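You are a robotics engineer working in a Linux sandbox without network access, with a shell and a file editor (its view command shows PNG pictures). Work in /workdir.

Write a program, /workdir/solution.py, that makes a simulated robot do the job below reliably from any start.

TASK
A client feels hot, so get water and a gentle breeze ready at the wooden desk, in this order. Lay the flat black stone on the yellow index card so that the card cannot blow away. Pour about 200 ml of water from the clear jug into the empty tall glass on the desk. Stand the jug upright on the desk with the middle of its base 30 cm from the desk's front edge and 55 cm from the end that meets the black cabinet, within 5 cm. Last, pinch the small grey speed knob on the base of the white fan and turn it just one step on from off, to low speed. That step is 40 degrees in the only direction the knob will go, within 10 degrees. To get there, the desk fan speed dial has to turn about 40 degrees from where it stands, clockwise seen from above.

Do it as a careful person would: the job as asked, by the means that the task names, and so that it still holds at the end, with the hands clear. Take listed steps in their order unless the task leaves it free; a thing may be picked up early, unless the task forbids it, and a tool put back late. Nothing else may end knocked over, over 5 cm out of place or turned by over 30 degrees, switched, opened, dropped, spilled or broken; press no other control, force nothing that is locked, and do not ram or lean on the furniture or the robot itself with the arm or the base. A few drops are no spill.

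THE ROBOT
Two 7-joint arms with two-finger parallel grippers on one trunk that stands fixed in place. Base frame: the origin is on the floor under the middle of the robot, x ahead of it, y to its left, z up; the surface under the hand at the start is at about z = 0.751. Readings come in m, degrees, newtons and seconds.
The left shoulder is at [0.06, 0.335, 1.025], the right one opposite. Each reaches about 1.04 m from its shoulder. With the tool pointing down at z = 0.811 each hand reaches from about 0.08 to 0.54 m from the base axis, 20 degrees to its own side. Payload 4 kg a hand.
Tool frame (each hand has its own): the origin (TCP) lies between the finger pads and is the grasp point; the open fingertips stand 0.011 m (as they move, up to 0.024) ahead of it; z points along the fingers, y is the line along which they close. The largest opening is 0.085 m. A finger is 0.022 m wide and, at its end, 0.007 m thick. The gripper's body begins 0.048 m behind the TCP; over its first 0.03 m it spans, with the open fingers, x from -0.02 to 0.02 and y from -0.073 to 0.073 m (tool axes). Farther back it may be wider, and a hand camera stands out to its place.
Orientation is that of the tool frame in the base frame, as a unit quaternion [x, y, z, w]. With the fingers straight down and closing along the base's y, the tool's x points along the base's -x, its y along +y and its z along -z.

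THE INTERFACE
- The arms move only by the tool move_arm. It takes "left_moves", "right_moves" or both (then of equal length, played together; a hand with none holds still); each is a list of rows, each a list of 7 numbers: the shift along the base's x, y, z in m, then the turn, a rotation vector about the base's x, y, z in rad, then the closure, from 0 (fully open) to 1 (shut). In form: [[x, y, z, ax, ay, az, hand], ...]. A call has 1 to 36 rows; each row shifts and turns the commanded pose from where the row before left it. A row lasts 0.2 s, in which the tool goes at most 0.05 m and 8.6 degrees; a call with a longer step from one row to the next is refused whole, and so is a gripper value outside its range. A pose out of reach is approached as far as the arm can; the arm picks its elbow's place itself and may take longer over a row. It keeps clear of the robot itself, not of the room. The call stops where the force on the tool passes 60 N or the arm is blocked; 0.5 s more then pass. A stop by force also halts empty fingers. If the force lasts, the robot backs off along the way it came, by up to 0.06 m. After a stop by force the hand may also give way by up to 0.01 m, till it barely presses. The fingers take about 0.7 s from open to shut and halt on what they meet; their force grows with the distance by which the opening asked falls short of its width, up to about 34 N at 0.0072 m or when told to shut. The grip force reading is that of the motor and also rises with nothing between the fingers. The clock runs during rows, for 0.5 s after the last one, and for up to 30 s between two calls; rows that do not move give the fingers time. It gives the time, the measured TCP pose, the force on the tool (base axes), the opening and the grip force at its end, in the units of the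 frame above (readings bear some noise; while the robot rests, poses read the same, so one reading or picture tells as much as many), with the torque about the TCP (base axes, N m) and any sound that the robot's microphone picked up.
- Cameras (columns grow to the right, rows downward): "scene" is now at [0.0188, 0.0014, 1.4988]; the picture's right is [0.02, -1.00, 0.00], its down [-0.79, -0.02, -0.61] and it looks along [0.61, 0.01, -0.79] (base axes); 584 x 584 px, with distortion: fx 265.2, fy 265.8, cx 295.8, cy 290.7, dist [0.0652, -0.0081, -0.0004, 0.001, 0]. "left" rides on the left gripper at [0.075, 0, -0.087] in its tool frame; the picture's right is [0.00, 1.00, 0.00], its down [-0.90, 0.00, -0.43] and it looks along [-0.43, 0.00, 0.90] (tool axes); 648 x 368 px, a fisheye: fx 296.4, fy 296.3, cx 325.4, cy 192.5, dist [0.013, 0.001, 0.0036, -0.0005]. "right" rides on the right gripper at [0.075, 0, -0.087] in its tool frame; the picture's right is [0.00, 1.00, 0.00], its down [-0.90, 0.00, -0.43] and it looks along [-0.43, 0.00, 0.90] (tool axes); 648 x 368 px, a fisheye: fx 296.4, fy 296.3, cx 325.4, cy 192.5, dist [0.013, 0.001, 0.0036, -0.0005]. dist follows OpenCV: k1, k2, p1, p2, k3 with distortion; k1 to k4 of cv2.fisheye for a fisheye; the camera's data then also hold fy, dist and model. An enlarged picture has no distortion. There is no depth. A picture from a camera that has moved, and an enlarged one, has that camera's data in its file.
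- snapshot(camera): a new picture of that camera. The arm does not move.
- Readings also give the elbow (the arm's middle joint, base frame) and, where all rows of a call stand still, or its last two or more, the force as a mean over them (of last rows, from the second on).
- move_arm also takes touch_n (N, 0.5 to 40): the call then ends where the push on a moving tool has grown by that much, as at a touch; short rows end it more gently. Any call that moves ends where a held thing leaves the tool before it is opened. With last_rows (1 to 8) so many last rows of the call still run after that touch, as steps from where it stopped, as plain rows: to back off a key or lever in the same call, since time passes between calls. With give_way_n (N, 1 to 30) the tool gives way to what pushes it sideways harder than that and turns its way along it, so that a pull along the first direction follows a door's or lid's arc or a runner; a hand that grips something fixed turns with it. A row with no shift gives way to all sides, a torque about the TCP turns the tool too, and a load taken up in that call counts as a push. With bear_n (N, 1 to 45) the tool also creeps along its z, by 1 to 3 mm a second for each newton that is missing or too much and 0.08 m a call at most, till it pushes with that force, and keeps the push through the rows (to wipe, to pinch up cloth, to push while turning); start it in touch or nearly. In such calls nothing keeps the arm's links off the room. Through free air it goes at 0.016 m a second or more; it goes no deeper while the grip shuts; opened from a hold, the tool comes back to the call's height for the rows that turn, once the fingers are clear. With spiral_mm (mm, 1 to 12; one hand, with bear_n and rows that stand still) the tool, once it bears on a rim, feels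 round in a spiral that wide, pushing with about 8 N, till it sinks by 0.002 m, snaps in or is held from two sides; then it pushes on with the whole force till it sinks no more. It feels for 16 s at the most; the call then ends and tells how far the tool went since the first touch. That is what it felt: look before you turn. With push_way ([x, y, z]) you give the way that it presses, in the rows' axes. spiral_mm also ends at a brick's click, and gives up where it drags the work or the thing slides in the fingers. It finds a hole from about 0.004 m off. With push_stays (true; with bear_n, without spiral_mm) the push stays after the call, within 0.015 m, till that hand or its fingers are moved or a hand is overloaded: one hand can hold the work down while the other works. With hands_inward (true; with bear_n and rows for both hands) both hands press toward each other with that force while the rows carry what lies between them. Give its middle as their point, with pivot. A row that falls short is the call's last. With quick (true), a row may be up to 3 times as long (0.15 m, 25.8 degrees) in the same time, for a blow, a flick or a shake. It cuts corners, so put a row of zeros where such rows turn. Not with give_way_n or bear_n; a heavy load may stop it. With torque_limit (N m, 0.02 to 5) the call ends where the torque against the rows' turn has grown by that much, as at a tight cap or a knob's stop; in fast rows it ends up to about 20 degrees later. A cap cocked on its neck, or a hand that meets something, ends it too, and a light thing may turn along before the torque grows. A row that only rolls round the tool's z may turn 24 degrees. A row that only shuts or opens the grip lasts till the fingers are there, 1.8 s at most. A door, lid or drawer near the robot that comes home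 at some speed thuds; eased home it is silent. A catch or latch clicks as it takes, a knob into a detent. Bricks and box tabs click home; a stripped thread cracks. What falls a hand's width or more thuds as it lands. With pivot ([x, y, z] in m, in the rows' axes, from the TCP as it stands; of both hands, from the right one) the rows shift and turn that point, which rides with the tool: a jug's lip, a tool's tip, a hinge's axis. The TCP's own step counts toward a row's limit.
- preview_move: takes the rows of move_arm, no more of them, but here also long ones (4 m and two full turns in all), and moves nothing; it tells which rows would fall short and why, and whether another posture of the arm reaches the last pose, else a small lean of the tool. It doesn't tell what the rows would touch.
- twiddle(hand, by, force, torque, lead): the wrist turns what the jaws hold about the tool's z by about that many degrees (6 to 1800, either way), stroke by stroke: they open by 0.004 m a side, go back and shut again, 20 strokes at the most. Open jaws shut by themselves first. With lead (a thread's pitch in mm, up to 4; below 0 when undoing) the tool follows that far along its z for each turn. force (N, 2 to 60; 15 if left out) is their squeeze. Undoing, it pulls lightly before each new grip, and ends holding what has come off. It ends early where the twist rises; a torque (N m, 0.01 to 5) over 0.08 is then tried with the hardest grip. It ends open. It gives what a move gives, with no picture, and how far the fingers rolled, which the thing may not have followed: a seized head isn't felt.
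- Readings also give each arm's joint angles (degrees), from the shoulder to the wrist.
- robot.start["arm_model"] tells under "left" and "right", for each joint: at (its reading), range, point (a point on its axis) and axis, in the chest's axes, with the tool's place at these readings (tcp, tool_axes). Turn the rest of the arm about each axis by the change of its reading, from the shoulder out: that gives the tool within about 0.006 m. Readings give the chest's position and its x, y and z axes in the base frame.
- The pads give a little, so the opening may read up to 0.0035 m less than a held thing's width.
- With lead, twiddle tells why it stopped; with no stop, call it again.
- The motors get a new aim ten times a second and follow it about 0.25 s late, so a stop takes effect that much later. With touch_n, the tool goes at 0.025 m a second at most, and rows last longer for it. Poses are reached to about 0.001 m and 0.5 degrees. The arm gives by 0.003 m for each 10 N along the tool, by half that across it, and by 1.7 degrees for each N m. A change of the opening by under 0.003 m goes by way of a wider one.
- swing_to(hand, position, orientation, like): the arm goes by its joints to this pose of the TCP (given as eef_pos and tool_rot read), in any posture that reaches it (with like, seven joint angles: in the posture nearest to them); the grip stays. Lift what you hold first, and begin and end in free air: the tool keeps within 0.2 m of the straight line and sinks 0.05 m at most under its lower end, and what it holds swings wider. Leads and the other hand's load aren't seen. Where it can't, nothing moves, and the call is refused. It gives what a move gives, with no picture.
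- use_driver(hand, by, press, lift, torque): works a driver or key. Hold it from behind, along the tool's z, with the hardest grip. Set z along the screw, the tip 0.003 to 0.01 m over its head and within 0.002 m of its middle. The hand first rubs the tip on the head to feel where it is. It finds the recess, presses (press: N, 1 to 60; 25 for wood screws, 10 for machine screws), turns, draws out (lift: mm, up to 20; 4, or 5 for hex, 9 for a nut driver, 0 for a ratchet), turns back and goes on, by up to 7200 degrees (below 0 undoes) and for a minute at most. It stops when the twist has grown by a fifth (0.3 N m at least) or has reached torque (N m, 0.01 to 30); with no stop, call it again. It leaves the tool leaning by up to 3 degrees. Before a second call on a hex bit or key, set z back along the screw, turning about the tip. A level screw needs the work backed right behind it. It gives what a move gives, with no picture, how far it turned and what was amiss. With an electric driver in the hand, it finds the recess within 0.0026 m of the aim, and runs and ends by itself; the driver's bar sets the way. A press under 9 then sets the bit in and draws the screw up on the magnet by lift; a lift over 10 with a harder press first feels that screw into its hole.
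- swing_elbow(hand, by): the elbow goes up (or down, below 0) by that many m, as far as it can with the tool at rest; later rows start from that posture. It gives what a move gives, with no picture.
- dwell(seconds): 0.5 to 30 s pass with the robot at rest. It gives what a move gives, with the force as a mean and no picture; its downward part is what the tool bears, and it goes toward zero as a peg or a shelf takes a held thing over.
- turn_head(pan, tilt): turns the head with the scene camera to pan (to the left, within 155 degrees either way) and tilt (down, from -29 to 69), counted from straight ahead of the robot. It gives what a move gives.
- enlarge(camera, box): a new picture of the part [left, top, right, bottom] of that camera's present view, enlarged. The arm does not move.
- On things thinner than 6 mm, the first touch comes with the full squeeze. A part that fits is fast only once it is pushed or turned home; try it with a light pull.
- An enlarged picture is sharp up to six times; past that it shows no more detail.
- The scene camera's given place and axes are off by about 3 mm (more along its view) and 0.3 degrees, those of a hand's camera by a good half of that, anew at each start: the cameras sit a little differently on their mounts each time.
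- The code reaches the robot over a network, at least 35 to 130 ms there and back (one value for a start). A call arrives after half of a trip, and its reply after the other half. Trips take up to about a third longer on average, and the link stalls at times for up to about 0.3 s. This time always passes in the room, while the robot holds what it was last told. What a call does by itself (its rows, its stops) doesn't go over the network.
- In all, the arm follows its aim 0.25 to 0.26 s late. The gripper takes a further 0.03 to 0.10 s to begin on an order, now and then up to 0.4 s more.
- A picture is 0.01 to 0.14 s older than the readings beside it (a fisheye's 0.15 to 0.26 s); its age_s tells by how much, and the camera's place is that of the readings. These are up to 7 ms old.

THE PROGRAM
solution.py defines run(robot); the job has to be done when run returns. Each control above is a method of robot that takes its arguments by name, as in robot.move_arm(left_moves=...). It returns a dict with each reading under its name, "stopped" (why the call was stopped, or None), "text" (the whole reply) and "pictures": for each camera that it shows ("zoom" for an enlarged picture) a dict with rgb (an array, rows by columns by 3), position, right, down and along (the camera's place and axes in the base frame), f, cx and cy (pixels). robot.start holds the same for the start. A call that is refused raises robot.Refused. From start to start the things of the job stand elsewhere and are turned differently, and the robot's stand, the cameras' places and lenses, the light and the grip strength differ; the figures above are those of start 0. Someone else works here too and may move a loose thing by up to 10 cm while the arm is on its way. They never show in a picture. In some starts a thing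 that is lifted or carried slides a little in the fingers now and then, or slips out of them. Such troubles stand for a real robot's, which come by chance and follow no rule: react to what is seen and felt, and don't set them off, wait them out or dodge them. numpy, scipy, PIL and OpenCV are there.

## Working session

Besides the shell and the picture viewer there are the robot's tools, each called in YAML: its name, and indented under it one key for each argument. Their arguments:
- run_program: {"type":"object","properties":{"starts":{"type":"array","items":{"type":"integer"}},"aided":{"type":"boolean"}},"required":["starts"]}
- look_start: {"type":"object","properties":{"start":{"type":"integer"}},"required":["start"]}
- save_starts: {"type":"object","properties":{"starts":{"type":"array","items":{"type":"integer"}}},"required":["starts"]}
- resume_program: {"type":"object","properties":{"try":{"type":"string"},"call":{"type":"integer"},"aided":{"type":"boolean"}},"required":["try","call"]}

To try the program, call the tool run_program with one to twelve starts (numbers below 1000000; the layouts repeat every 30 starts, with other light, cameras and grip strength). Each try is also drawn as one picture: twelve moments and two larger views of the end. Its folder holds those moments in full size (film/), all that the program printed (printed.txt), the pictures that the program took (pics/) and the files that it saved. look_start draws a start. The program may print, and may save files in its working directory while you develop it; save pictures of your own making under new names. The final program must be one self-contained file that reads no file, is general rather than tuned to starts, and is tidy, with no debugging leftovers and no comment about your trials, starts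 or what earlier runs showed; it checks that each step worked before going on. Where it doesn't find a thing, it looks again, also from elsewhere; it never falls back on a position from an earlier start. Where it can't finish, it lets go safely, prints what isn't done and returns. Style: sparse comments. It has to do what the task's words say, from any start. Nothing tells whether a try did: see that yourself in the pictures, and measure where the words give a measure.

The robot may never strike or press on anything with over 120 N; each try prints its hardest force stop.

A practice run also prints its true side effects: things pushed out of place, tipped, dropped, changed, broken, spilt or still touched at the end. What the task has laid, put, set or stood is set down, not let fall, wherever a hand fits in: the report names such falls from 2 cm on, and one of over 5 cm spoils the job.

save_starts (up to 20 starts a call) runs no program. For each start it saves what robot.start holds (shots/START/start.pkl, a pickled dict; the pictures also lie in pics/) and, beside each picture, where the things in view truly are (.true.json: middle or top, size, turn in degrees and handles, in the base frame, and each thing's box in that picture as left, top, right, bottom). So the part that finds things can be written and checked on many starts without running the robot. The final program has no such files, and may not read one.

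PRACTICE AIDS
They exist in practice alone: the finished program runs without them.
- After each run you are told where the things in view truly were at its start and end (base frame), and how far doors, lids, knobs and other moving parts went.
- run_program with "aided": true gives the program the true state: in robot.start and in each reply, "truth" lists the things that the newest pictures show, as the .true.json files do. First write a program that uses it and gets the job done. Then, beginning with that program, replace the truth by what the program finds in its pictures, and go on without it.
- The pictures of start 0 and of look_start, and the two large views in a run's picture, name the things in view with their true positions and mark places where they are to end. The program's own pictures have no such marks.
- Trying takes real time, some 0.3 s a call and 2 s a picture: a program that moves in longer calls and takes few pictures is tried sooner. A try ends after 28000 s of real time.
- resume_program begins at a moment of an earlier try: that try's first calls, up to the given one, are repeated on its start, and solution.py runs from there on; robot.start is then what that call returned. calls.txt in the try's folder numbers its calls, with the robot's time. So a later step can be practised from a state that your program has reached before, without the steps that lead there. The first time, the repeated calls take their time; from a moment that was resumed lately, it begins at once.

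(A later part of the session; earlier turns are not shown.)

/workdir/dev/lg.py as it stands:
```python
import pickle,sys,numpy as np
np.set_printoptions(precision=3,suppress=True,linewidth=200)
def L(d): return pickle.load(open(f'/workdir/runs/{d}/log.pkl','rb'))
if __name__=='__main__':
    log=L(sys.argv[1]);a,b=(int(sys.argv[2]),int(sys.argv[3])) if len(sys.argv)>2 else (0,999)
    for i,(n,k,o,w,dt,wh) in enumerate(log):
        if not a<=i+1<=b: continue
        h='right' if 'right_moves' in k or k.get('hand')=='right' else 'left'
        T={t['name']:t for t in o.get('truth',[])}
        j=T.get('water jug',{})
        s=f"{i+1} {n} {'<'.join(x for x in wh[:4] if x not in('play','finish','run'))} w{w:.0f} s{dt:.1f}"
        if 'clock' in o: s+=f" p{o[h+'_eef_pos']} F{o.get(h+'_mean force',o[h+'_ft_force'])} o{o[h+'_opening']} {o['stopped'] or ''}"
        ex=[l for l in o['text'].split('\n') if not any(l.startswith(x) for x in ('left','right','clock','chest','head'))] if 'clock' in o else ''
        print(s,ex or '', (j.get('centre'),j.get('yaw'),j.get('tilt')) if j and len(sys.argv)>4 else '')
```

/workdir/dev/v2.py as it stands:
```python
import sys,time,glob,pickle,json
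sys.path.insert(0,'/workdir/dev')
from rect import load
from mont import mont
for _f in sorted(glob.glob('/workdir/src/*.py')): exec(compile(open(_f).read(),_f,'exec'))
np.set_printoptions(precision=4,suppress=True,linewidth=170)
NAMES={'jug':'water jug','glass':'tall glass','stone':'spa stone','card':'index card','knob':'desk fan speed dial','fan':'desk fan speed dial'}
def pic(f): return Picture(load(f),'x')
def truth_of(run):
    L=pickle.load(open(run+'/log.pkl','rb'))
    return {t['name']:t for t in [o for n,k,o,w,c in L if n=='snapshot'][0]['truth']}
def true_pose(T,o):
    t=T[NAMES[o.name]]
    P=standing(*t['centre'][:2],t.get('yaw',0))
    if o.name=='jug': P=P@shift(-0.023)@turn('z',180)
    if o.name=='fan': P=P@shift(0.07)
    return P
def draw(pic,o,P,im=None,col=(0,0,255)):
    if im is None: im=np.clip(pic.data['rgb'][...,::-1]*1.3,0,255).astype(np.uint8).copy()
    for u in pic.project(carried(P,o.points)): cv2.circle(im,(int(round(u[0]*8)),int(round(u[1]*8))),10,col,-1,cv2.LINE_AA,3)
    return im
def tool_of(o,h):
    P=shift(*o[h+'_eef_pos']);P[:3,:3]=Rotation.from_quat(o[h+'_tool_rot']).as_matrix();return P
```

```bash
cd /workdir/dev; cat ret.py | head -40; python ret.py 023 2>&1 | tail -40; python wr2.py 023 2>&1 | tail -30
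```

```text
from inhand import *
import os
for d in sorted(os.listdir('/workdir/runs')):
    if d[:3] not in sys.argv[1:] or not os.path.exists(f'/workdir/runs/{d}/log.pkl'): continue
    log=L(d);s='';g=0;lift=''
    for i,(n,k,o,w,dt,wh) in enumerate(log):
        if n!='move_arm' or 'left_moves' not in k: continue
        j={t['name']:t for t in o.get('truth',[])}.get('water jug')
        if j is None: continue
        if 'check_hold' in wh and 'move_jug' not in wh and 'lay_stone' not in wh and o['left_opening']>0.011:
            J,c=jug_true(j);T=tool(o);g=o['left_gripper_force']
            s+=f" {'L' if 'take' in wh else ''}o{o['left_opening']*1000:.0f}/{np.degrees(np.arcsin(-J[2,0])):.0f}°/T{(T[:3,:3].T@o['left_ft_torque'])[2]:.2f}"
    print(d,f'g{g:.0f}',s)
023_start1188 g33  Lo19/21°/T1.00 o16/18°/T0.91 o16/25°/T0.82
023_start135856 g22  Lo22/28°/T0.80 o20/24°/T0.79
023_start286665 g36  Lo17/21°/T0.96 o16/17°/T0.94 o16/22°/T0.89
023_start340152 g20  Lo25/31°/T0.70 o20/29°/T0.65 o20/27°/T0.75
023_start48 g26  Lo21/28°/T0.87 o19/22°/T0.77 o19/24°/T0.82
023_start57317 g21  Lo24/31°/T0.75 o20/29°/T0.67 o20/25°/T0.80
023_start604782 g26  Lo22/27°/T0.87 o18/23°/T0.83
023_start72704 g40  Lo18/20°/T1.01 o16/17°/T0.97 o16/22°/T0.90
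023_start76 g39  Lo17/22°/T0.94 o16/18°/T0.97 o16/24°/T0.83
023_start922501 g40  Lo17/21°/T1.01 o16/17°/T0.91 o16/25°/T0.81
q5 5.0 9 lag deg med/90/max [0.2 0.5 0.6] mm [1. 2. 2.]
q5 5.25 8 lag deg med/90/max [0.4 0.7 0.7] mm [1. 2. 3.]
q5 5.5 17 lag deg med/90/max [0.1 0.4 0.7] mm [1. 2. 3.]
q5 5.75 3 lag deg med/90/max [0.4 0.4 0.4] mm [2. 2. 2.]
q5 6.0 17 lag deg med/90/max [0.2 0.5 0.6] mm [2. 2. 3.]
q5 6.25 1 lag deg med/90/max [0.4 0.4 0.4] mm [1. 1. 1.]
q6 5.0 5 lag deg med/90/max [0.4 0.4 0.5] mm [1. 2. 2.]
q6 5.25 22 lag deg med/90/max [0.2 0.5 0.5] mm [1. 2. 2.]
q6 5.5 27 lag deg med/90/max [0.1 0.5 0.7] mm [1. 3. 5.]
q6 5.75 19 lag deg med/90/max [0.2 0.4 0.8] mm [1. 2. 2.]
q6 6.0 6 lag deg med/90/max [0.1 0.4 0.6] mm [1. 2. 2.]
q6 6.25 4 lag deg med/90/max [0.1 0.1 0.1] mm [1. 1. 1.]
q6 6.5 32 lag deg med/90/max [0.2 0.3 0.6] mm [2. 2. 4.]
q6 6.75 6 lag deg med/90/max [0.1 0.2 0.3] mm [1. 2. 2.]
q6 7.0 11 lag deg med/90/max [0.2 0.3 0.4] mm [1. 1. 2.]
q6 7.25 5 lag deg med/90/max [0.3 0.5 0.5] mm [1. 3. 4.]
q6 7.5 2 lag deg med/90/max [0.3 0.5 0.5] mm [1. 2. 2.]
q6 7.75 2 lag deg med/90/max [0.9 1.  1. ] mm [2. 2. 2.]
```

```bash
cd /workdir/dev; python inhand.py 023_start340152 023_start135856 | cut -c1-200
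```

```text
023_start340152
  75 pinch      o6.0 tool-rot [0. 0. 0.] tcp in jug [ -8. -44. 190.] lean fwd/side [0. 0.] foot -0 F0.2 T [ 0.58 -0.05 -0.21] g20.4
  76 take       o4.9 tool-rot [-1.  1.  2.] tcp in jug [ -8. -46. 191.] lean fwd/side [ 0. -2.] foot 0 F-13.1 T [ 0.1  -0.18 -0.14] g19.4
  77 take       o4.9 tool-rot [-2.  1.  2.] tcp in jug [ -7. -45. 190.] lean fwd/side [-1. -3.] foot 0 F-11.3 T [-0.07 -0.22 -0.12] g19.3
  78 take       o5.5 tool-rot [-5.  4. -0.] tcp in jug [ -8. -47. 193.] lean fwd/side [-3. -4.] foot 35 F-15.0 T [-0.55 -0.   -0.11] g20.2
  79 pinch      o5.5 tool-rot [-5.  4. -0.] tcp in jug [ -7. -46. 193.] lean fwd/side [-3. -4.] foot 36 F-15.3 T [-0.55 -0.01 -0.15] g19.8
  80 carry      o5.5 tool-rot [-5.  4.  0.] tcp in jug [ -6. -46. 193.] lean fwd/side [-3. -3.] foot 43 F-15.9 T [-0.53  0.03 -0.07] g20.0
  81 carry      o5.5 tool-rot [-5.  3. -0.] tcp in jug [ -8. -47. 193.] lean fwd/side [-3. -4.] foot 45 F-15.5 T [-0.59 -0.01 -0.14] g20.0
  82 pinch      o5.5 tool-rot [-5.  3. -0.] tcp in jug [ -7. -47. 192.] lean fwd/side [-3. -4.] foot 45 F-14.0 T [-0.61 -0.01 -0.12] g19.6
  83 set_down   o5.5 tool-rot [-5.  3. -0.] tcp in jug [ -7. -46. 193.] lean fwd/side [-3. -4.] foot 41 F-14.7 T [-0.61 -0.04 -0.1 ] g20.1
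  84 set_down   o5.0 tool-rot [-5.  4.  0.] tcp in jug [ -5. -45. 193.] lean fwd/side [-4. -3.] foot -0 F-12.1 T [-0.54 -0.01 -0.11] g19.8
  85 set_down   o5.0 tool-rot [-5.  4.  0.] tcp in jug [ -7. -46. 193.] lean fwd/side [-1.  0.] foot 0 F-13.3 T [-0.63 -0.06 -0.08] g20.3
  86 set_down   o5.9 tool-rot [-5.  4.  0.] tcp in jug [ -7. -46. 193.] lean fwd/side [-1.  0.] foot 0 F-13.9 T [-0.61 -0.03 -0.14] g20.3
  87 let_go     o5.9 tool-rot [-5.  4.  0.] tcp in jug [ -7. -46. 193.] lean fwd/side [-1.  0.] foot 0 F-12.9 T [-0.6  -0.06 -0.06] g19.9
  88 let_go     o5.9 tool-rot [-5.  4.  0.] tcp in jug [ -7. -45. 192.] lean fwd/side [-1.  0.] foot 0 F-3.5 T [-0.55 -0.19 -0.09] g20.3
  89 let_go     o5.9 tool-rot [-6.  3. -0.] tcp in jug [ -7. -47. 192.] lean fwd/side [-0. -1.] foot -1 F-0.8 T [-0.53 -0.21 -0.08] g19.6
  90 let_go     o5.3 tool-rot [-5.  3.  0.] tcp in jug [ -7. -45. 194.] lean fwd/side [-1.  1.] foot -1 F-0.1 T [-0.47 -0.28 -0.07] g19.7
  91 let_go     o5.3 tool-rot [-5.  3.  0.] tcp in jug [ -7. -46. 193.] lean fwd/side [-1.  1.] foot -1 F2.3 T [-0.33 -0.38 -0.  ] g19.9
  92 let_go     o5.3 tool-rot [-5.  3.  0.] tcp in jug [ -8. -46. 194.] lean fwd/side [-1.  1.] foot -1 F0.8 T [-0.38 -0.29  0.05] g20.2
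  93 let_go     o5.3 tool-rot [-6.  4. -0.] tcp in jug [ -7. -48. 192.] lean fwd/side [-0. -1.] foot -1 F1.2 T [-0.43 -0.47 -0.03] g20.0
 114 pinch      o14.6 tool-rot [0. 0. 0.] tcp in jug [-102.    8.  129.] lean fwd/side [0. 0.] foot -0 F0.6 T [ 0.09 -0.    0.13] g20.4
 115 take       o15.9 tool-rot [ 1. -1.  3.] tcp in jug [-102.    8.  129.] lean fwd/side [ 3. -1.] foot -1 F-9.7 T [0.15 0.07 0.38] g19.9
 116 take       o15.9 tool-rot [ 1. -2.  2.] tcp in jug [-101.    7.  129.] lean fwd/side [ 2. -2.] foot 0 F-10.5 T [0.17 0.05 0.4 ] g19.7
 117 take       o24.7 tool-rot [ 9. -7. 19.] tcp in jug [-100.    7.  133.] lean fwd/side [31. -5.] foot 105 F-14.3 T [0.25 0.15 0.72] g20.9
 118 pinch      o24.7 tool-rot [ 9. -6. 19.] tcp in jug [-100.    8.  133.] lean fwd/side [31. -4.] foot 105 F-15.5 T [0.32 0.16 0.7 ] g20.5
 119 fill       o24.7 tool-rot [ 8. -6. 19.] tcp in jug [-100.    7.  133.] lean fwd/side [32. -4.] foot 105 F-15.0 T [0.29 0.14 0.7 ] g20.6
 121 fill       o15.6 tool-rot [ 5. -8. -4.] tcp in jug [-101.    8.  137.] lean fwd/side [45. -0.] foot 113 F-16.0 T [0.15 0.04 0.35] g20.0
 122 fill       o15.0 tool-rot [ 4. -9. -7.] tcp in jug [-102.    8.  138.] lean fwd/side [51.  0.] foot 111 F-14.6 T [0.07 0.01 0.15] g20.2
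 125 tilt_by    o14.4 tool-rot [ 4. -8. -7.] tcp in jug [-102.    7.  138.] lean fwd/side [53.  2.] foot 117 F-15.8 T [0.06 0.03 0.1 ] g20.5
 128 tilt_by    o14.4 tool-rot [  4. -10.  -8.] tcp in jug [-102.    7.  138.] lean fwd/side [55.  1.] foot 122 F-16.0 T [0.06 0.04 0.05] g20.3
 131 tilt_by    o14.4 tool-rot [ 3. -6. -7.] tcp in jug [-102.    8.  137.] lean fwd/side [58.  1.] foot 122 F-15.9 T [ 0.09  0.07 -0.  ] g21.0
 134 tilt_by    o14.4 tool-rot [ 3. -9. -8.] tcp in jug [-102.    7.  138.] lean fwd/side [60.  2.] foot 122 F-14.6 T [ 0.02  0.03 -0.07] g21.2
 137 tilt_by    o14.4 tool-rot [ 3. -7. -8.] tcp in jug [-102.    8.  138.] lean fwd/side [62.  4.] foot 120 F-14.9 T [ 0.    0.01 -0.07] g21.2
 140 tilt_by    o14.4 tool-rot [ 3. -7. -8.] tcp in jug [-102.    8.  138.] lean fwd/side [65.  1.] foot 122 F-14.6 T [ 0.08  0.11 -0.18] g20.4
 143 tilt_by    o14.4 tool-rot [ 3. -8. -8.] tcp in jug [-102.    8.  138.] lean fwd/side [67.  0.] foot 120 F-14.6 T [ 0.03  0.08 -0.27] g20.2
 146 tilt_by    o14.4 tool-rot [ 3. -9. -8.] tcp in jug [-102.    7.  137.] lean fwd/side [70. -1.] foot 123 F-15.1 T [ 0.05  0.06 -0.28] g20.9
 149 tilt_by    o14.4 tool-rot [ 3. -7. -8.] tcp in jug [-102.    8.  137.] lean fwd/side [71.  0.] foot 122 F-13.4 T [ 0.08  0.09 -0.27] g21.0
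 152 tilt_by    o14.4 tool-rot [ 3. -9. -8.] tcp in jug [-101.    8.  138.] lean fwd/side [71. -0.] foot 124 F-13.2 T [ 0.06  0.09 -0.3 ] g20.5
 154 tilt_by    o14.4 tool-rot [ 3. -7. -8.] tcp in jug [-101.    8.  138.] lean fwd/side [71.  0.] foot 124 F-13.7 T [ 0.03  0.07 -0.32] g21.7
 156 tilt_by    o14.4 tool-rot [ 3. -9. -9.] tcp in jug [-102.    7.  138.] lean fwd/side [71. -0.] foot 123 F-14.1 T [ 0.03  0.05 -0.35] g20.6
 158 tilt_by    o14.4 tool-rot [ 3. -6. -8.] tcp in jug [-102.    8.  138.] lean fwd/side [71.  1.] foot 122 F-13.3 T [ 0.02  0.08 -0.29] g20.9
 160 tilt_by    o14.4 tool-rot [ 3. -8. -8.] tcp in jug [-102.    8.  138.] lean fwd/side [64.  0.] foot 124 F-14.2 T [ 0.07  0.07 -0.16] g21.1
 162 holds      o14.4 tool-rot [ 3. -8. -8.] tcp in jug [-102.    8.  138.] lean fwd/side [64.  0.] foot 124 F-12.9 T [ 0.06  0.04 -0.13] g21.4
 163 fill       o14.4 tool-rot [ 3. -6. -8.] tcp in jug [-102.    8.  138.] lean fwd/side [58.  1.] foot 123 F-13.1 T [ 0.09  0.03 -0.04] g21.3
 164 fill       o14.4 tool-rot [ 3. -8. -8.] tcp in jug [-102.    7.  137.] lean fwd/side [49. -0.] foot 123 F-13.4 T [0.09 0.06 0.17] g20.7
 165 fill       o19.4 tool-rot [  7. -11.   6.] tcp in jug [-101.    8.  137.] lean fwd/side [27. -4.] foot 119 F-13.4 T [0.24 0.08 0.71] g19.9
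 166 holds      o19.4 tool-rot [  7. -10.   7.] tcp in jug [-101.    9.  136.] lean fwd/side [28. -4.] foot 118 F-14.3 T [0.23 0.12 0.73] g19.9
 167 carry      o20.5 tool-rot [  8. -13.   9.] tcp in jug [-100.    9.  137.] lean fwd/side [29. -6.] foot 115 F-12.7 T [0.22 0.12 0.65] g21.2
 168 pinch      o20.5 tool-rot [  8. -13.   9.] tcp in jug [-100.    9.  136.] lean fwd/side [29. -5.] foot 115 F-13.7 T [0.19 0.16 0.65] g20.4
 170 carry      o20.5 tool-rot [  6. -12.  10.] tcp in jug [-100.   10.  136.] lean fwd/side [27. -2.] foot 119 F-13.5 T [0.23 0.14 0.81] g20.8
 171 pinch      o20.5 tool-rot [  6. -12.  10.] tcp in jug [-101.    9.  136.] lean fwd/side [27. -2.] foot 120 F-13.0 T [0.18 0.1  0.75] g20.3
 173 set_down   o20.5 tool-rot [  6. -13.  10.] tcp in jug [-101.    9.  137.] lean fwd/side [26. -3.] foot 120 F-12.6 T [0.22 0.09 0.75] g20.6
 174 set_down   o20.5 tool-rot [  6. -11.  10.] tcp in jug [-100.   10.  136.] lean fwd/side [26. -1.] foot -2 F-10.8 T [0.1  0.07 0.73] g20.6
 175 set_down   o15.5 tool-rot [  2. -15.  -1.] tcp in jug [-102.    9.  136.] lean fwd/side [14. -4.] foot -1 F-1.9 T [-0.07  0.06  0.25] g21.0
 176 set_down   o17.1 tool-rot [ -1. -10.  -1.] tcp in jug [-102.   10.  135.] lean fwd/side [1. 0.] foot -0 F-4.5 T [0.02 0.09 0.24] g17.7
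 177 let_go     o17.1 tool-rot [ -2. -11.  -2.] tcp in jug [-103.   10.  135.] lean fwd/side [ 1. -1.] foot -0 F-4.8 T [-0.05  0.07  0.3 ] g18.2
 178 let_go     o17.1 tool-rot [ -2. -11.  -2.] tcp in jug [-102.   10.  135.] lean fwd/side [ 0. -0.] foot 1 F-3.0 T [0.   0.07 0.16] g17.5
 179 let_go     o17.1 tool-rot [ -2. -11.  -2.] tcp in jug [-102.   10.  135.] lean fwd/side [ 0. -0.] foot -0 F-2.7 T [-0.04  0.06  0.12] g17.4
 180 let_go     o17.1 tool-rot [ -2. -11.  -2.] tcp in jug [-102.   10.  135.] lean fwd/side [ 0. -0.] foot -0 F-2.4 T [-0.01  0.03  0.14] g17.5
 181 let_go     o17.1 tool-rot [ -2. -11.  -2.] tcp in jug [-102.   10.  135.] lean fwd/side [ 0. -0.] foot -0 F2.3 T [-0.02  0.01  0.12] g17.6
 182 let_go     o16.3 tool-rot [ -2. -11.  -2.] tcp in jug [-102.   10.  135.] lean fwd/side [ 0. -0.] foot -0 F-0.4 T [0.07 0.01 0.14] g18.1
 183 let_go     o16.3 tool-rot [ -2. -11.  -2.] tcp in jug [-102.   10.  135.] lean fwd/side [ 0. -0.] foot -0 F0.6 T [0.03 0.03 0.13] g17.7
 184 let_go     o16.3 tool-rot [ -2. -11.  -2.] tcp in jug [-102.   10.  135.] lean fwd/side [ 0. -0.] foot -0 F0.8 T [ 0.01 -0.    0.17] g17.9
023_start135856
  76 pinch      o11.0 tool-rot [0. 0. 0.] tcp in jug [  2.  46. 200.] lean fwd/side [-1. -0.] foot 0 F3.5 T [ 0.02 -0.23 -0.19] g22.2
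  77 take       o10.2 tool-rot [1. 0. 0.] tcp in jug [  1.  44. 201.] lean fwd/side [-1.  1.] foot 0 F-9.7 T [-0.26 -0.23 -0.1 ] g22.1
  78 take       o8.9 tool-rot [8. 5. 2.] tcp in jug [  1.  47. 204.] lean fwd/side [-6.  8.] foot 8 F-14.9 T [0.2  0.14 0.26] g22.5
  79 take       o8.9 tool-rot [8. 4. 3.] tcp in jug [  1.  47. 205.] lean fwd/side [-6.  6.] foot 25 F-15.3 T [ 0.34 -0.11  0.29] g21.4
  80 pinch      o9.2 tool-rot [8. 5. 3.] tcp in jug [  3.  46. 204.] lean fwd/side [-6.  5.] foot 25 F-14.9 T [ 0.39 -0.12  0.34] g21.8
  81 feels_true o9.2 tool-rot [8. 5. 2.] tcp in jug [  3.  46. 204.] lean fwd/side [-6.  5.] foot 38 F-15.7 T [ 0.39 -0.07  0.35] g22.1
  82 carry      o9.2 tool-rot [10.  4.  4.] tcp in jug [  1.  47. 211.] lean fwd/side [-5.  7.] foot 32 F-15.0 T [ 0.2  -0.32  0.27] g21.8
  83 carry      o9.2 tool-rot [11.  5.  4.] tcp in jug [  2.  49. 209.] lean fwd/side [-6.  8.] foot 30 F-14.9 T [ 0.28 -0.13  0.3 ] g21.6
  84 pinch      o9.2 tool-rot [11.  5.  4.] tcp in jug [  2.  48. 210.] lean fwd/side [-6.  8.] foot 30 F-15.5 T [ 0.31 -0.1   0.32] g22.4
  85 set_down   o9.2 tool-rot [11.  4.  5.] tcp in jug [  1.  50. 209.] lean fwd/side [-5.  8.] foot 31 F-16.1 T [ 0.3  -0.15  0.3 ] g21.3
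  86 set_down   o8.7 tool-rot [10.  5.  3.] tcp in jug [  3.  46. 210.] lean fwd/side [-6.  7.] foot -0 F-12.9 T [ 0.34 -0.14  0.3 ] g21.2
  87 set_down   o9.3 tool-rot [11.  4.  5.] tcp in jug [  1.  49. 211.] lean fwd/side [-0. -0.] foot -0 F-0.2 T [ 0.3  -0.21  0.29] g21.4
  88 set_down   o9.3 tool-rot [11.  4.  5.] tcp in jug [  1.  49. 211.] lean fwd/side [-0. -0.] foot -0 F-0.1 T [ 0.29 -0.25  0.28] g22.3
  89 let_go     o9.3 tool-rot [11.  4.  5.] tcp in jug [  1.  49. 211.] lean fwd/side [-0. -0.] foot -0 F-0.3 T [ 0.31 -0.23  0.29] g21.3
  90 let_go     o9.3 tool-rot [11.  4.  5.] tcp in jug [  1.  49. 211.] lean fwd/side [-0. -0.] foot -0 F2.9 T [ 0.32 -0.22  0.29] g22.4
  91 let_go     o9.3 tool-rot [11.  4.  5.] tcp in jug [  1.  49. 211.] lean fwd/side [-0. -0.] foot -0 F2.8 T [ 0.31 -0.23  0.26] g21.2
  92 let_go     o9.3 tool-rot [11.  4.  5.] tcp in jug [  1.  49. 211.] lean fwd/side [-0. -0.] foot -0 F0.8 T [ 0.36 -0.1   0.3 ] g22.0
  93 let_go     o9.3 tool-rot [11.  4.  5.] tcp in jug [  1.  49. 211.] lean fwd/side [-0. -0.] foot -0 F0.3 T [ 0.34 -0.17  0.29] g21.6
 114 pinch      o14.8 tool-rot [0. 0. 0.] tcp in jug [-103.   -2.  131.] lean fwd/side [-0. -0.] foot -0 F0.5 T [-0.07 -0.02 -0.21] g21.3
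 115 take       o14.8 tool-rot [ 0. -1.  0.] tcp in jug [-102.   -2.  131.] lean fwd/side [ 2. -1.] foot 0 F-10.9 T [ 0.15 -0.04  0.5 ] g21.9
 116 take       o15.1 tool-rot [-0.  0.  2.] tcp in jug [-102.   -3.  131.] lean fwd/side [3. 0.] foot -1 F-10.5 T [ 0.16 -0.06  0.49] g21.5
 117 take       o22.4 tool-rot [ 6. -4. 15.] tcp in jug [-101.   -3.  133.] lean fwd/side [28. -3.] foot 38 F-14.5 T [ 0.31 -0.02  0.81] g21.9
 118 pinch      o22.4 tool-rot [ 6. -3. 15.] tcp in jug [-102.   -3.  133.] lean fwd/side [28. -3.] foot 37 F-15.0 T [0.28 0.   0.8 ] g22.0
 119 fill       o22.4 tool-rot [ 7. -6. 15.] tcp in jug [-102.   -3.  132.] lean fwd/side [29. -5.] foot 55 F-14.5 T [0.3  0.05 0.77] g22.0
 121 fill       o15.1 tool-rot [ 3. -3. -3.] tcp in jug [-103.   -2.  136.] lean fwd/side [47.  0.] foot 77 F-14.5 T [ 0.09 -0.04  0.31] g21.9
 122 fill       o14.8 tool-rot [ 4. -7. -6.] tcp in jug [-103.   -3.  135.] lean fwd/side [53. -0.] foot 83 F-15.3 T [-0.01 -0.06  0.22] g21.8
 125 tilt_by    o14.8 tool-rot [ 4. -5. -7.] tcp in jug [-103.   -2.  136.] lean fwd/side [55. -2.] foot 58 F-15.0 T [0.02 0.   0.12] g21.4
 128 tilt_by    o14.8 tool-rot [ 3. -5. -7.] tcp in jug [-103.   -3.  137.] lean fwd/side [57. -0.] foot 64 F-14.8 T [ 0.02 -0.01  0.01] g21.8
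 131 tilt_by    o14.8 tool-rot [ 3. -4. -7.] tcp in jug [-103.   -2.  136.] lean fwd/side [60.  0.] foot 73 F-15.5 T [-0.03 -0.01 -0.  ] g21.6
 134 tilt_by    o14.8 tool-rot [ 4. -6. -7.] tcp in jug [-103.   -2.  136.] lean fwd/side [62. -0.] foot 81 F-15.2 T [-0.08  0.02 -0.11] g21.6
 137 tilt_by    o14.8 tool-rot [ 4. -6. -7.] tcp in jug [-103.   -2.  136.] lean fwd/side [65. -0.] foot 90 F-15.7 T [-0.06  0.04 -0.14] g21.8
 140 tilt_by    o14.8 tool-rot [ 4. -7. -7.] tcp in jug [-103.   -3.  136.] lean fwd/side [67. -0.] foot 99 F-14.8 T [-0.05  0.02 -0.15] g21.6
 143 tilt_by    o14.8 tool-rot [ 5. -6. -9.] tcp in jug [-103.   -3.  138.] lean fwd/side [68. -0.] foot 102 F-15.1 T [-0.09  0.02 -0.19] g21.8
 146 tilt_by    o14.8 tool-rot [ 5. -7. -9.] tcp in jug [-103.   -3.  140.] lean fwd/side [70. -1.] foot 106 F-15.0 T [-0.08  0.01 -0.26] g22.0
 149 tilt_by    o14.8 tool-rot [ 5. -7. -9.] tcp in jug [-103.   -4.  139.] lean fwd/side [71. -2.] foot 110 F-13.0 T [-0.1   0.04 -0.31] g22.0
 152 tilt_by    o14.8 tool-rot [ 4. -5. -9.] tcp in jug [-103.   -3.  139.] lean fwd/side [71. -2.] foot 111 F-14.0 T [-0.03  0.03 -0.32] g21.6
 154 tilt_by    o14.8 tool-rot [  5.  -6. -12.] tcp in jug [-103.   -4.  141.] lean fwd/side [69. -2.] foot 107 F-13.2 T [-0.1   0.06 -0.26] g22.2
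 156 tilt_by    o14.8 tool-rot [  5.  -5. -12.] tcp in jug [-103.   -3.  142.] lean fwd/side [69. -1.] foot 108 F-13.1 T [-0.11  0.03 -0.29] g21.6
 158 tilt_by    o14.8 tool-rot [  5.  -5. -12.] tcp in jug [-103.   -4.  141.] lean fwd/side [70. -1.] foot 111 F-13.1 T [-0.09  0.06 -0.3 ] g21.6
 160 tilt_by    o14.8 tool-rot [  5.  -5. -12.] tcp in jug [-103.   -3.  142.] lean fwd/side [70. -1.] foot 111 F-13.2 T [-0.06  0.02 -0.29] g21.4
 162 tilt_by    o14.8 tool-rot [  5.  -4. -12.] tcp in jug [-104.   -4.  142.] lean fwd/side [70. -1.] foot 110 F-13.5 T [-0.09  0.04 -0.28] g21.8
 164 tilt_by    o14.8 tool-rot [  5.  -6. -12.] tcp in jug [-103.   -4.  142.] lean fwd/side [70. -1.] foot 112 F-13.3 T [-0.12  0.06 -0.34] g22.1
 166 tilt_by    o14.8 tool-rot [  5.  -6. -12.] tcp in jug [-103.   -4.  141.] lean fwd/side [71. -2.] foot 114 F-13.9 T [-0.06 -0.02 -0.34] g21.4
 168 tilt_by    o14.8 tool-rot [  5.  -4. -12.] tcp in jug [-104.   -4.  141.] lean fwd/side [71. -1.] foot 114 F-13.7 T [-0.13  0.04 -0.31] g22.3
 170 tilt_by    o14.8 tool-rot [  5.  -6. -12.] tcp in jug [-103.   -4.  141.] lean fwd/side [71. -2.] foot 115 F-12.5 T [-0.09  0.06 -0.37] g22.3
 172 tilt_by    o14.8 tool-rot [  4.  -6. -12.] tcp in jug [-103.   -5.  142.] lean fwd/side [71. -2.] foot 115 F-13.1 T [-0.14  0.03 -0.33] g22.1
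 174 tilt_by    o14.8 tool-rot [  4.  -4. -12.] tcp in jug [-103.   -4.  142.] lean fwd/side [71. -1.] foot 116 F-12.8 T [-0.12  0.07 -0.34] g21.7
 176 tilt_by    o14.8 tool-rot [  5.  -6. -12.] tcp in jug [-103.   -5.  142.] lean fwd/side [64. -1.] foot 102 F-12.9 T [-0.06  0.01 -0.14] g22.0
 178 holds      o14.8 tool-rot [  5.  -6. -12.] tcp in jug [-103.   -5.  142.] lean fwd/side [64. -1.] foot 102 F-13.1 T [-0.09  0.01 -0.19] g21.5
 179 fill       o14.8 tool-rot [  4.  -6. -11.] tcp in jug [-103.   -5.  141.] lean fwd/side [55. -1.] foot 82 F-14.3 T [-0.07 -0.06  0.03] g21.7
 180 fill       o14.8 tool-rot [  5.  -6. -11.] tcp in jug [-104.   -5.  142.] lean fwd/side [46. -1.] foot 77 F-13.2 T [ 0.07 -0.09  0.21] g21.9
 181 fill       o19.0 tool-rot [ 5. -9.  3.] tcp in jug [-102.   -4.  139.] lean fwd/side [24. -6.] foot 60 F-12.8 T [0.22 0.01 0.79] g21.5
 182 holds      o19.0 tool-rot [  5. -10.   3.] tcp in jug [-102.   -5.  140.] lean fwd/side [24. -7.] foot 60 F-12.7 T [0.24 0.01 0.74] g22.1
 183 carry      o19.7 tool-rot [ 6. -9.  5.] tcp in jug [-103.   -4.  140.] lean fwd/side [24. -6.] foot 44 F-13.6 T [ 0.27 -0.    0.78] g21.9
 184 pinch      o19.7 tool-rot [ 6. -9.  4.] tcp in jug [-102.   -4.  140.] lean fwd/side [24. -6.] foot 44 F-14.1 T [ 0.24 -0.01  0.79] g22.0
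 186 set_down   o19.7 tool-rot [  5. -11.   5.] tcp in jug [-102.   -4.  140.] lean fwd/side [22. -5.] foot 47 F-12.9 T [ 0.2  -0.04  0.87] g21.5
 187 set_down   o19.7 tool-rot [  4. -10.   6.] tcp in jug [-103.   -5.  139.] lean fwd/side [22. -4.] foot -2 F-12.0 T [ 0.16 -0.04  0.68] g22.0
 188 set_down   o15.2 tool-rot [ -0. -12.  -6.] tcp in jug [-103.   -4.  140.] lean fwd/side [10. -5.] foot -0 F-3.9 T [-0.03 -0.01  0.14] g22.1
 189 set_down   o15.2 tool-rot [-3. -9. -4.] tcp in jug [-103.   -4.  140.] lean fwd/side [-0. -0.] foot -0 F2.5 T [-0.04  0.06  0.29] g21.6
 190 let_go     o15.2 tool-rot [-3. -9. -4.] tcp in jug [-103.   -4.  140.] lean fwd/side [-0. -0.] foot -0 F2.8 T [0.   0.08 0.31] g21.7
 191 let_go     o15.2 tool-rot [-2. -9. -4.] tcp in jug [-103.   -4.  139.] lean fwd/side [-0.  0.] foot -0 F0.3 T [0.06 0.06 0.33] g22.0
 192 let_go     o15.2 tool-rot [-3. -9. -4.] tcp in jug [-103.   -4.  139.] lean fwd/side [-0.  0.] foot -0 F-0.9 T [ 0.1  -0.02  0.35] g21.4
 193 let_go     o15.6 tool-rot [-3. -9. -4.] tcp in jug [-103.   -4.  140.] lean fwd/side [ 0. -0.] foot -0 F1.3 T [ 0.18 -0.02  0.34] g21.6
```

```bash
cd /workdir/dev; cat ../runs/023_start57317/debug.txt | cut -c1-220 | head -60; python inhand.py 023_start57317 | cut -c1-170 | head -50
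```

```text
[33]   see stone scene 0.87 [ 0.3516 -0.0038] -4.8
[34]   see card scene 0.88 [0.5382 0.023 ] 68.4
[34] slide the card 0.22 price 0.02 [ 0.    0.    0.    0.44  0.    0.    0.    0.   -0.  ] rise=0.00
[38]   see card left 0.84 [0.545  0.0228] 69.0
[45]   see card left 0.84 [ 0.5375 -0.0021] 70.5
[51]   see card left 0.83 [ 0.5345 -0.0148] 72.0
[54]   see stone scene 0.87 [ 0.3516 -0.0037] -4.7
[55]   see card scene 0.89 [ 0.5266 -0.0137] 70.1
[55] lay the stone on the card 0.25 price 0.06 [ 0.    0.    0.    0.44  0.    0.    0.    0.   -0.  ] rise=0.00 height=0.04 drag [0. 0.] target [ 0.518 -0.036] -10
[59]   see stone left 0.85 [ 0.3637 -0.0035] 173.8
[66] set the stone down 0.18 price 0.03 [ 0.    0.    0.    0.38  0.    0.    0.    0.   -0.  ] rise=0.00 height=0.04 target [ 0.518 -0.036] -10
[69]   see card left 0.66 [ 0.5349 -0.0148] 72.3
[86]   see stone scene 0.95 [ 0.5164 -0.0365] 171.9
[87]   see card scene 0.77 [ 0.5248 -0.0135] 69.0
[88]   see jug scene 0.76 [0.8762 0.0941] 100.1
[89]   see glass scene 0.98 [ 0.4057 -0.2135] 0.0
[89] move the jug 1.28 price 1.04 [ 0.    0.    0.    0.42  0.    0.19  0.    0.19 -0.  ] rise=0.00 height=0.04 drag [-0.118  0.   ] target [0.635 0.167] -140
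[93]   see jug left 0.68 [0.8842 0.0929] 104.0
[101]   felt lean [6. 6.] foot [0.747 0.068 0.791] False
[101] set the jug down 0.66 price 0.51 [ 0.    0.    0.    0.39  0.    0.    0.    0.   -0.  ] rise=0.00 height=0.04 target [0.635 0.227] -140
[116]   see jug scene 0.2 [0.7767 0.0167] -50.6
[122]   see glass scene 0.98 [ 0.4057 -0.2135] 0.0
[122] move the jug 0.76 price 0.55 [ 0.    0.    0.    0.43  0.    0.15  0.    0.   -0.  ] rise=0.00 height=0.04 drag [0. 0.] target [0.635 0.167] -140
[126]   see jug left 0.9 [0.7077 0.0761] 114.1
[134]   felt lean [1. 7.] foot [0.688 0.061 0.791] False
[134] set the jug down 0.57 price 0.48 [ 0.    0.    0.    0.29  0.    0.08  0.    0.   -0.  ] rise=0.00 height=0.04 target [0.575 0.167] -160
[137]   felt lean [ 2. 10.] foot [0.579 0.156 0.802] False
[137] set the jug down 0.53 price 0.43 [ 0.    0.    0.    0.31  0.    0.    0.    0.   -0.  ] rise=0.00 height=0.04 target [0.575 0.167] -160
[139]   felt lean [ 0. 11.] foot [0.57  0.164 0.805] True
[159]   see jug scene 0.79 [0.5717 0.1696] -164.0
[160]   see glass scene 0.98 [ 0.4057 -0.2135] 0.0
[160] pour 0.35 price 0.07 [0.   0.   0.   0.43 0.   0.   0.   0.   0.3 ] heading=-150.00 rise=0.10 height=0.04 drag [0. 0.]
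[164]   see jug left 0.68 [0.5792 0.1686] -162.7
[172] pour 0.22 price 0.05 [0.   0.   0.   0.28 0.   0.   0.   0.   0.3 ] heading=-150.00 rise=0.10 height=0.04
[174]   see glass scene 0.97 [ 0.4057 -0.2135] 0.0
[177]   see glass scene 0.97 [ 0.4058 -0.2135] 0.0
[177]   held scene 0.90 tilt 57 -> 51 foot [-24.   4. -11.]
[181]   see glass scene 0.85 [ 0.4057 -0.2134] 0.0
[181]   held scene 0.93 tilt 53 -> 53 foot [ 0. -0.  0.]
[184]   see glass scene 0.87 [ 0.4059 -0.2135] 0.0
[184]   held scene 0.93 tilt 56 -> 55 foot [-1. -1. -0.]
[187]   see glass scene 0.85 [ 0.4058 -0.2135] 0.0
[187]   held scene 0.92 tilt 58 -> 58 foot [-0.  1.  1.]
[190]   see glass scene 0.87 [ 0.4056 -0.2133] 0.0
[190]   held scene 0.91 tilt 60 -> 60 foot [-2.  1. -1.]
[193]   see glass scene 0.86 [ 0.4058 -0.2134] 0.0
[193]   held scene 0.88 tilt 62 -> 62 foot [-0.  0. -0.]
[196]   see glass scene 0.86 [ 0.4057 -0.2134] 0.0
[196]   held scene 0.84 tilt 65 -> 65 foot [ 1. -1.  0.]
[199]   see glass scene 0.87 [ 0.4057 -0.2134] 0.0
[199]   held scene 0.83 tilt 67 -> 67 foot [ 2. -1.  1.]
[202]   see glass scene 0.85 [ 0.4058 -0.2134] 0.0
[202]   held scene 0.85 tilt 70 -> 69 foot [-2.  0. -1.]
[205]   see glass scene 0.8 [ 0.4057 -0.2135] 0.0
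[205]   held scene 0.86 tilt 70 -> 70 foot [-1.  1.  1.]
[220] set the jug down 0.35 price 0.11 [0.   0.   0.   0.2  0.14 0.   0.   0.03 0.42] rise=0.10 height=0.04 target [0.545 0.07 ] -160
[223]   held scene 0.96 tilt 24 -> 31 foot [12. 19. -3.]
[223] set the jug down 0.44 price 0.06 [ 0.    0.    0.    0.33  0.39  0.    0.    0.33 -0.  ] rise=0.10 height=0.04 target [0.545 0.07 ] -180
[226]   held scene 0.85 tilt 24 -> 25 foot [ 2.  5. -1.]
[247]   see jug scene 0.95 [0.5442 0.0752] 178.2
023_start57317
  96 pinch      o10.5 tool-rot [0. 0. 0.] tcp in jug [-10.  43. 199.] lean fwd/side [0. 0.] foot -0 F2.5 T [ 0.04 -0.27  0.23] g21.0
  97 take       o9.4 tool-rot [-0.  1.  2.] tcp in jug [-10.  43. 200.] lean fwd/side [0. 0.] foot -0 F-2.0 T [ 0.39 -0.5   0.13] g21.1
  98 take       o9.3 tool-rot [-8.  3. -2.] tcp in jug [-10.  46. 204.] lean fwd/side [5. 7.] foot 5 F-15.2 T [-0.29 -0.23 -0.31] g20.8
  99 take       o9.9 tool-rot [-10.   3.  -3.] tcp in jug [-10.  48. 204.] lean fwd/side [5. 6.] foot 24 F-14.4 T [-0.3  -0.22 -0.29] g20.8
 100 pinch      o9.9 tool-rot [-10.   3.  -3.] tcp in jug [-10.  48. 204.] lean fwd/side [5. 6.] foot 24 F-14.8 T [-0.32 -0.25 -0.31] g20.6
 101 feels_true o9.9 tool-rot [-10.   3.  -4.] tcp in jug [-10.  47. 204.] lean fwd/side [5. 7.] foot 38 F-14.7 T [-0.33 -0.29 -0.32] g21.0
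 102 carry      o0.0 tool-rot [-4. -2. -1.] tcp in jug [  4. -14. 271.] lean fwd/side [ 0. -0.] foot -0 F-0.9 T [-0.04  0.06 -0.04] g17.3
 103 holds      o0.0 tool-rot [-4. -2. -1.] tcp in jug [  5. -13. 268.] lean fwd/side [ 0. -0.] foot -0 F-0.3 T [0.01 0.01 0.01] g17.1
 104 let_go     o0.0 tool-rot [-4. -2. -1.] tcp in jug [  5. -13. 268.] lean fwd/side [ 0. -0.] foot -0 F0.6 T [-0.05  0.01  0.02] g17.3
 129 pinch      o8.6 tool-rot [0. 0. 0.] tcp in jug [  6.  44. 190.] lean fwd/side [-0.  0.] foot -0 F0.0 T [ 0.04 -0.03  0.22] g20.4
 130 take       o8.2 tool-rot [ 3. -0.  0.] tcp in jug [  8.  39. 193.] lean fwd/side [-1. -2.] foot 0 F-11.4 T [-0.06 -0.19 -0.01] g21.0
 131 take       o8.2 tool-rot [-1.  0. -2.] tcp in jug [  8.  45. 190.] lean fwd/side [-1.  3.] foot -1 F-13.0 T [-0.23 -0.26 -0.19] g20.5
 132 take       o8.7 tool-rot [-9.  4. -5.] tcp in jug [  7.  47. 199.] lean fwd/side [3. 9.] foot 19 F-15.0 T [-0.45 -0.29 -0.27] g20.4
 133 pinch      o9.4 tool-rot [-10.   3.  -5.] tcp in jug [  7.  48. 197.] lean fwd/side [2. 9.] foot 24 F-15.1 T [-0.46 -0.18 -0.24] g21.0
 134 feels_true o9.4 tool-rot [-9.  3. -5.] tcp in jug [  7.  48. 197.] lean fwd/side [2. 9.] foot 35 F-15.1 T [-0.4  -0.23 -0.22] g20.7
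 135 carry      o8.7 tool-rot [-11.   2.  -5.] tcp in jug [  8.  49. 207.] lean fwd/side [ 1. 10.] foot 25 F-16.7 T [-0.39 -0.23 -0.21] g20.9
 136 carry      o8.7 tool-rot [-12.   3.  -5.] tcp in jug [  8.  49. 206.] lean fwd/side [ 1. 10.] foot 25 F-15.2 T [-0.35 -0.21 -0.18] g20.7
 137 pinch      o8.7 tool-rot [-12.   3.  -5.] tcp in jug [  8.  49. 206.] lean fwd/side [ 1. 10.] foot 25 F-15.5 T [-0.36 -0.22 -0.21] g20.8
 138 carry      o8.7 tool-rot [-12.   3.  -5.] tcp in jug [  8.  49. 207.] lean fwd/side [ 1. 10.] foot 28 F-16.2 T [-0.36 -0.18 -0.2 ] g21.3
 139 pinch      o8.7 tool-rot [-12.   3.  -5.] tcp in jug [  8.  49. 207.] lean fwd/side [ 1. 10.] foot 28 F-15.1 T [-0.35 -0.17 -0.21] g20.6
 140 set_down   o8.7 tool-rot [-11.   2.  -5.] tcp in jug [  9.  49. 207.] lean fwd/side [ 1. 10.] foot 29 F-15.3 T [-0.36 -0.16 -0.2 ] g20.4
 141 set_down   o8.7 tool-rot [-12.   2.  -4.] tcp in jug [  8.  50. 207.] lean fwd/side [ 1. 10.] foot -1 F-11.9 T [-0.35 -0.22 -0.18] g20.7
 142 set_down   o8.7 tool-rot [-13.   3.  -5.] tcp in jug [  8.  50. 207.] lean fwd/side [0. 1.] foot -0 F-4.3 T [-0.58 -0.24 -0.22] g20.9
 143 set_down   o8.7 tool-rot [-11.   2.  -4.] tcp in jug [  8.  47. 208.] lean fwd/side [ 0. -1.] foot -0 F-3.5 T [-0.55 -0.26 -0.17] g21.2
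 144 let_go     o8.7 tool-rot [-11.   2.  -4.] tcp in jug [  8.  47. 208.] lean fwd/side [ 0. -1.] foot -0 F-3.0 T [-0.5  -0.3  -0.16] g20.8
 145 let_go     o8.7 tool-rot [-11.   2.  -4.] tcp in jug [  8.  48. 208.] lean fwd/side [ 0. -1.] foot -0 F1.9 T [-0.48 -0.3  -0.13] g20.7
 146 let_go     o8.7 tool-rot [-12.   2.  -5.] tcp in jug [  9.  48. 208.] lean fwd/side [ 0. -1.] foot -0 F2.8 T [-0.44 -0.35 -0.13] g21.0
 147 let_go     o9.2 tool-rot [-12.   3.  -5.] tcp in jug [  8.  49. 208.] lean fwd/side [ 0. -0.] foot -0 F-3.1 T [-0.45 -0.41 -0.08] g21.3
 168 pinch      o14.9 tool-rot [0. 0. 0.] tcp in jug [-102.    5.  130.] lean fwd/side [0. 0.] foot -0 F0.5 T [ 0.07 -0.01  0.24] g20.2
 169 take       o15.6 tool-rot [ 1. -0.  1.] tcp in jug [-101.    5.  131.] lean fwd/side [ 2. -0.] foot 0 F-11.6 T [0.14 0.   0.46] g20.8
 170 take       o15.9 tool-rot [2. 0. 2.] tcp in jug [-102.    5.  131.] lean fwd/side [3. 0.] foot -0 F-10.1 T [0.15 0.02 0.47] g21.3
 171 take       o24.1 tool-rot [11. -8. 18.] tcp in jug [-100.    6.  133.] lean fwd/side [31. -6.] foot 34 F-15.2 T [0.32 0.12 0.77] g20.0
 172 pinch      o24.1 tool-rot [11. -7. 18.] tcp in jug [-100.    5.  133.] lean fwd/side [31. -5.] foot 34 F-14.1 T [0.26 0.18 0.75] g20.3
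 173 fill       o24.1 tool-rot [11. -7. 18.] tcp in jug [-100.    6.  133.] lean fwd/side [33. -5.] foot 49 F-14.7 T [0.3  0.15 0.7 ] g19.9
 175 fill       o15.2 tool-rot [  6. -10.  -5.] tcp in jug [-102.    5.  138.] lean fwd/side [45. -2.] foot 77 F-15.6 T [0.16 0.06 0.33] g20.9
 176 fill       o14.3 tool-rot [  5. -10.  -7.] tcp in jug [-102.    5.  138.] lean fwd/side [51. -1.] foot 80 F-15.6 T [0.08 0.02 0.16] g21.2
 179 tilt_by    o14.3 tool-rot [ 5. -7. -7.] tcp in jug [-103.    5.  138.] lean fwd/side [54.  2.] foot 57 F-14.7 T [ 0.03 -0.    0.07] g20.7
 182 tilt_by    o14.3 tool-rot [  5. -10.  -7.] tcp in jug [-103.    4.  138.] lean fwd/side [56.  0.] foot 65 F-15.0 T [0.05 0.01 0.05] g21.0
 185 tilt_by    o14.3 tool-rot [ 5. -9. -8.] tcp in jug [-102.    5.  138.] lean fwd/side [58.  0.] foot 71 F-15.3 T [0.05 0.04 0.02] g20.7
 188 tilt_by    o14.3 tool-rot [  5. -10.  -8.] tcp in jug [-103.    4.  138.] lean fwd/side [61.  1.] foot 78 F-14.9 T [-0.02  0.01 -0.08] g21.1
 191 tilt_by    o14.3 tool-rot [  5. -10.  -8.] tcp in jug [-102.    4.  138.] lean fwd/side [63.  1.] foot 86 F-14.7 T [ 0.01  0.01 -0.15] g21.2
 194 tilt_by    o14.3 tool-rot [ 5. -8. -8.] tcp in jug [-102.    5.  139.] lean fwd/side [65.  0.] foot 93 F-15.1 T [ 0.03  0.03 -0.19] g20.6
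 197 tilt_by    o14.3 tool-rot [ 5. -8. -8.] tcp in jug [-102.    4.  138.] lean fwd/side [68. -1.] foot 102 F-14.6 T [ 0.03  0.08 -0.27] g20.5
 200 tilt_by    o14.3 tool-rot [ 5. -8. -8.] tcp in jug [-103.    5.  138.] lean fwd/side [70. -1.] foot 110 F-14.7 T [ 0.04  0.1  -0.28] g20.2
 203 tilt_by    o14.3 tool-rot [ 5. -8. -8.] tcp in jug [-103.    5.  138.] lean fwd/side [71. -1.] foot 113 F-13.7 T [ 0.03  0.08 -0.27] g20.3
 206 tilt_by    o14.3 tool-rot [ 5. -9. -9.] tcp in jug [-102.    5.  138.] lean fwd/side [71. -0.] foot 113 F-13.6 T [-0.02  0.05 -0.3 ] g21.1
 208 tilt_by    o14.3 tool-rot [ 5. -9. -9.] tcp in jug [-102.    5.  138.] lean fwd/side [71. -0.] foot 113 F-13.3 T [ 0.02  0.05 -0.31] g20.9
 210 tilt_by    o14.3 tool-rot [ 5. -8. -8.] tcp in jug [-103.    5.  138.] lean fwd/side [64.  0.] foot 96 F-13.1 T [ 0.05  0.1  -0.18] g20.7
 212 tilt_by    o14.3 tool-rot [  5. -10.  -9.] tcp in jug [-102.    5.  138.] lean fwd/side [72. -0.] foot 115 F-13.8 T [ 0.03  0.07 -0.33] g20.9
```

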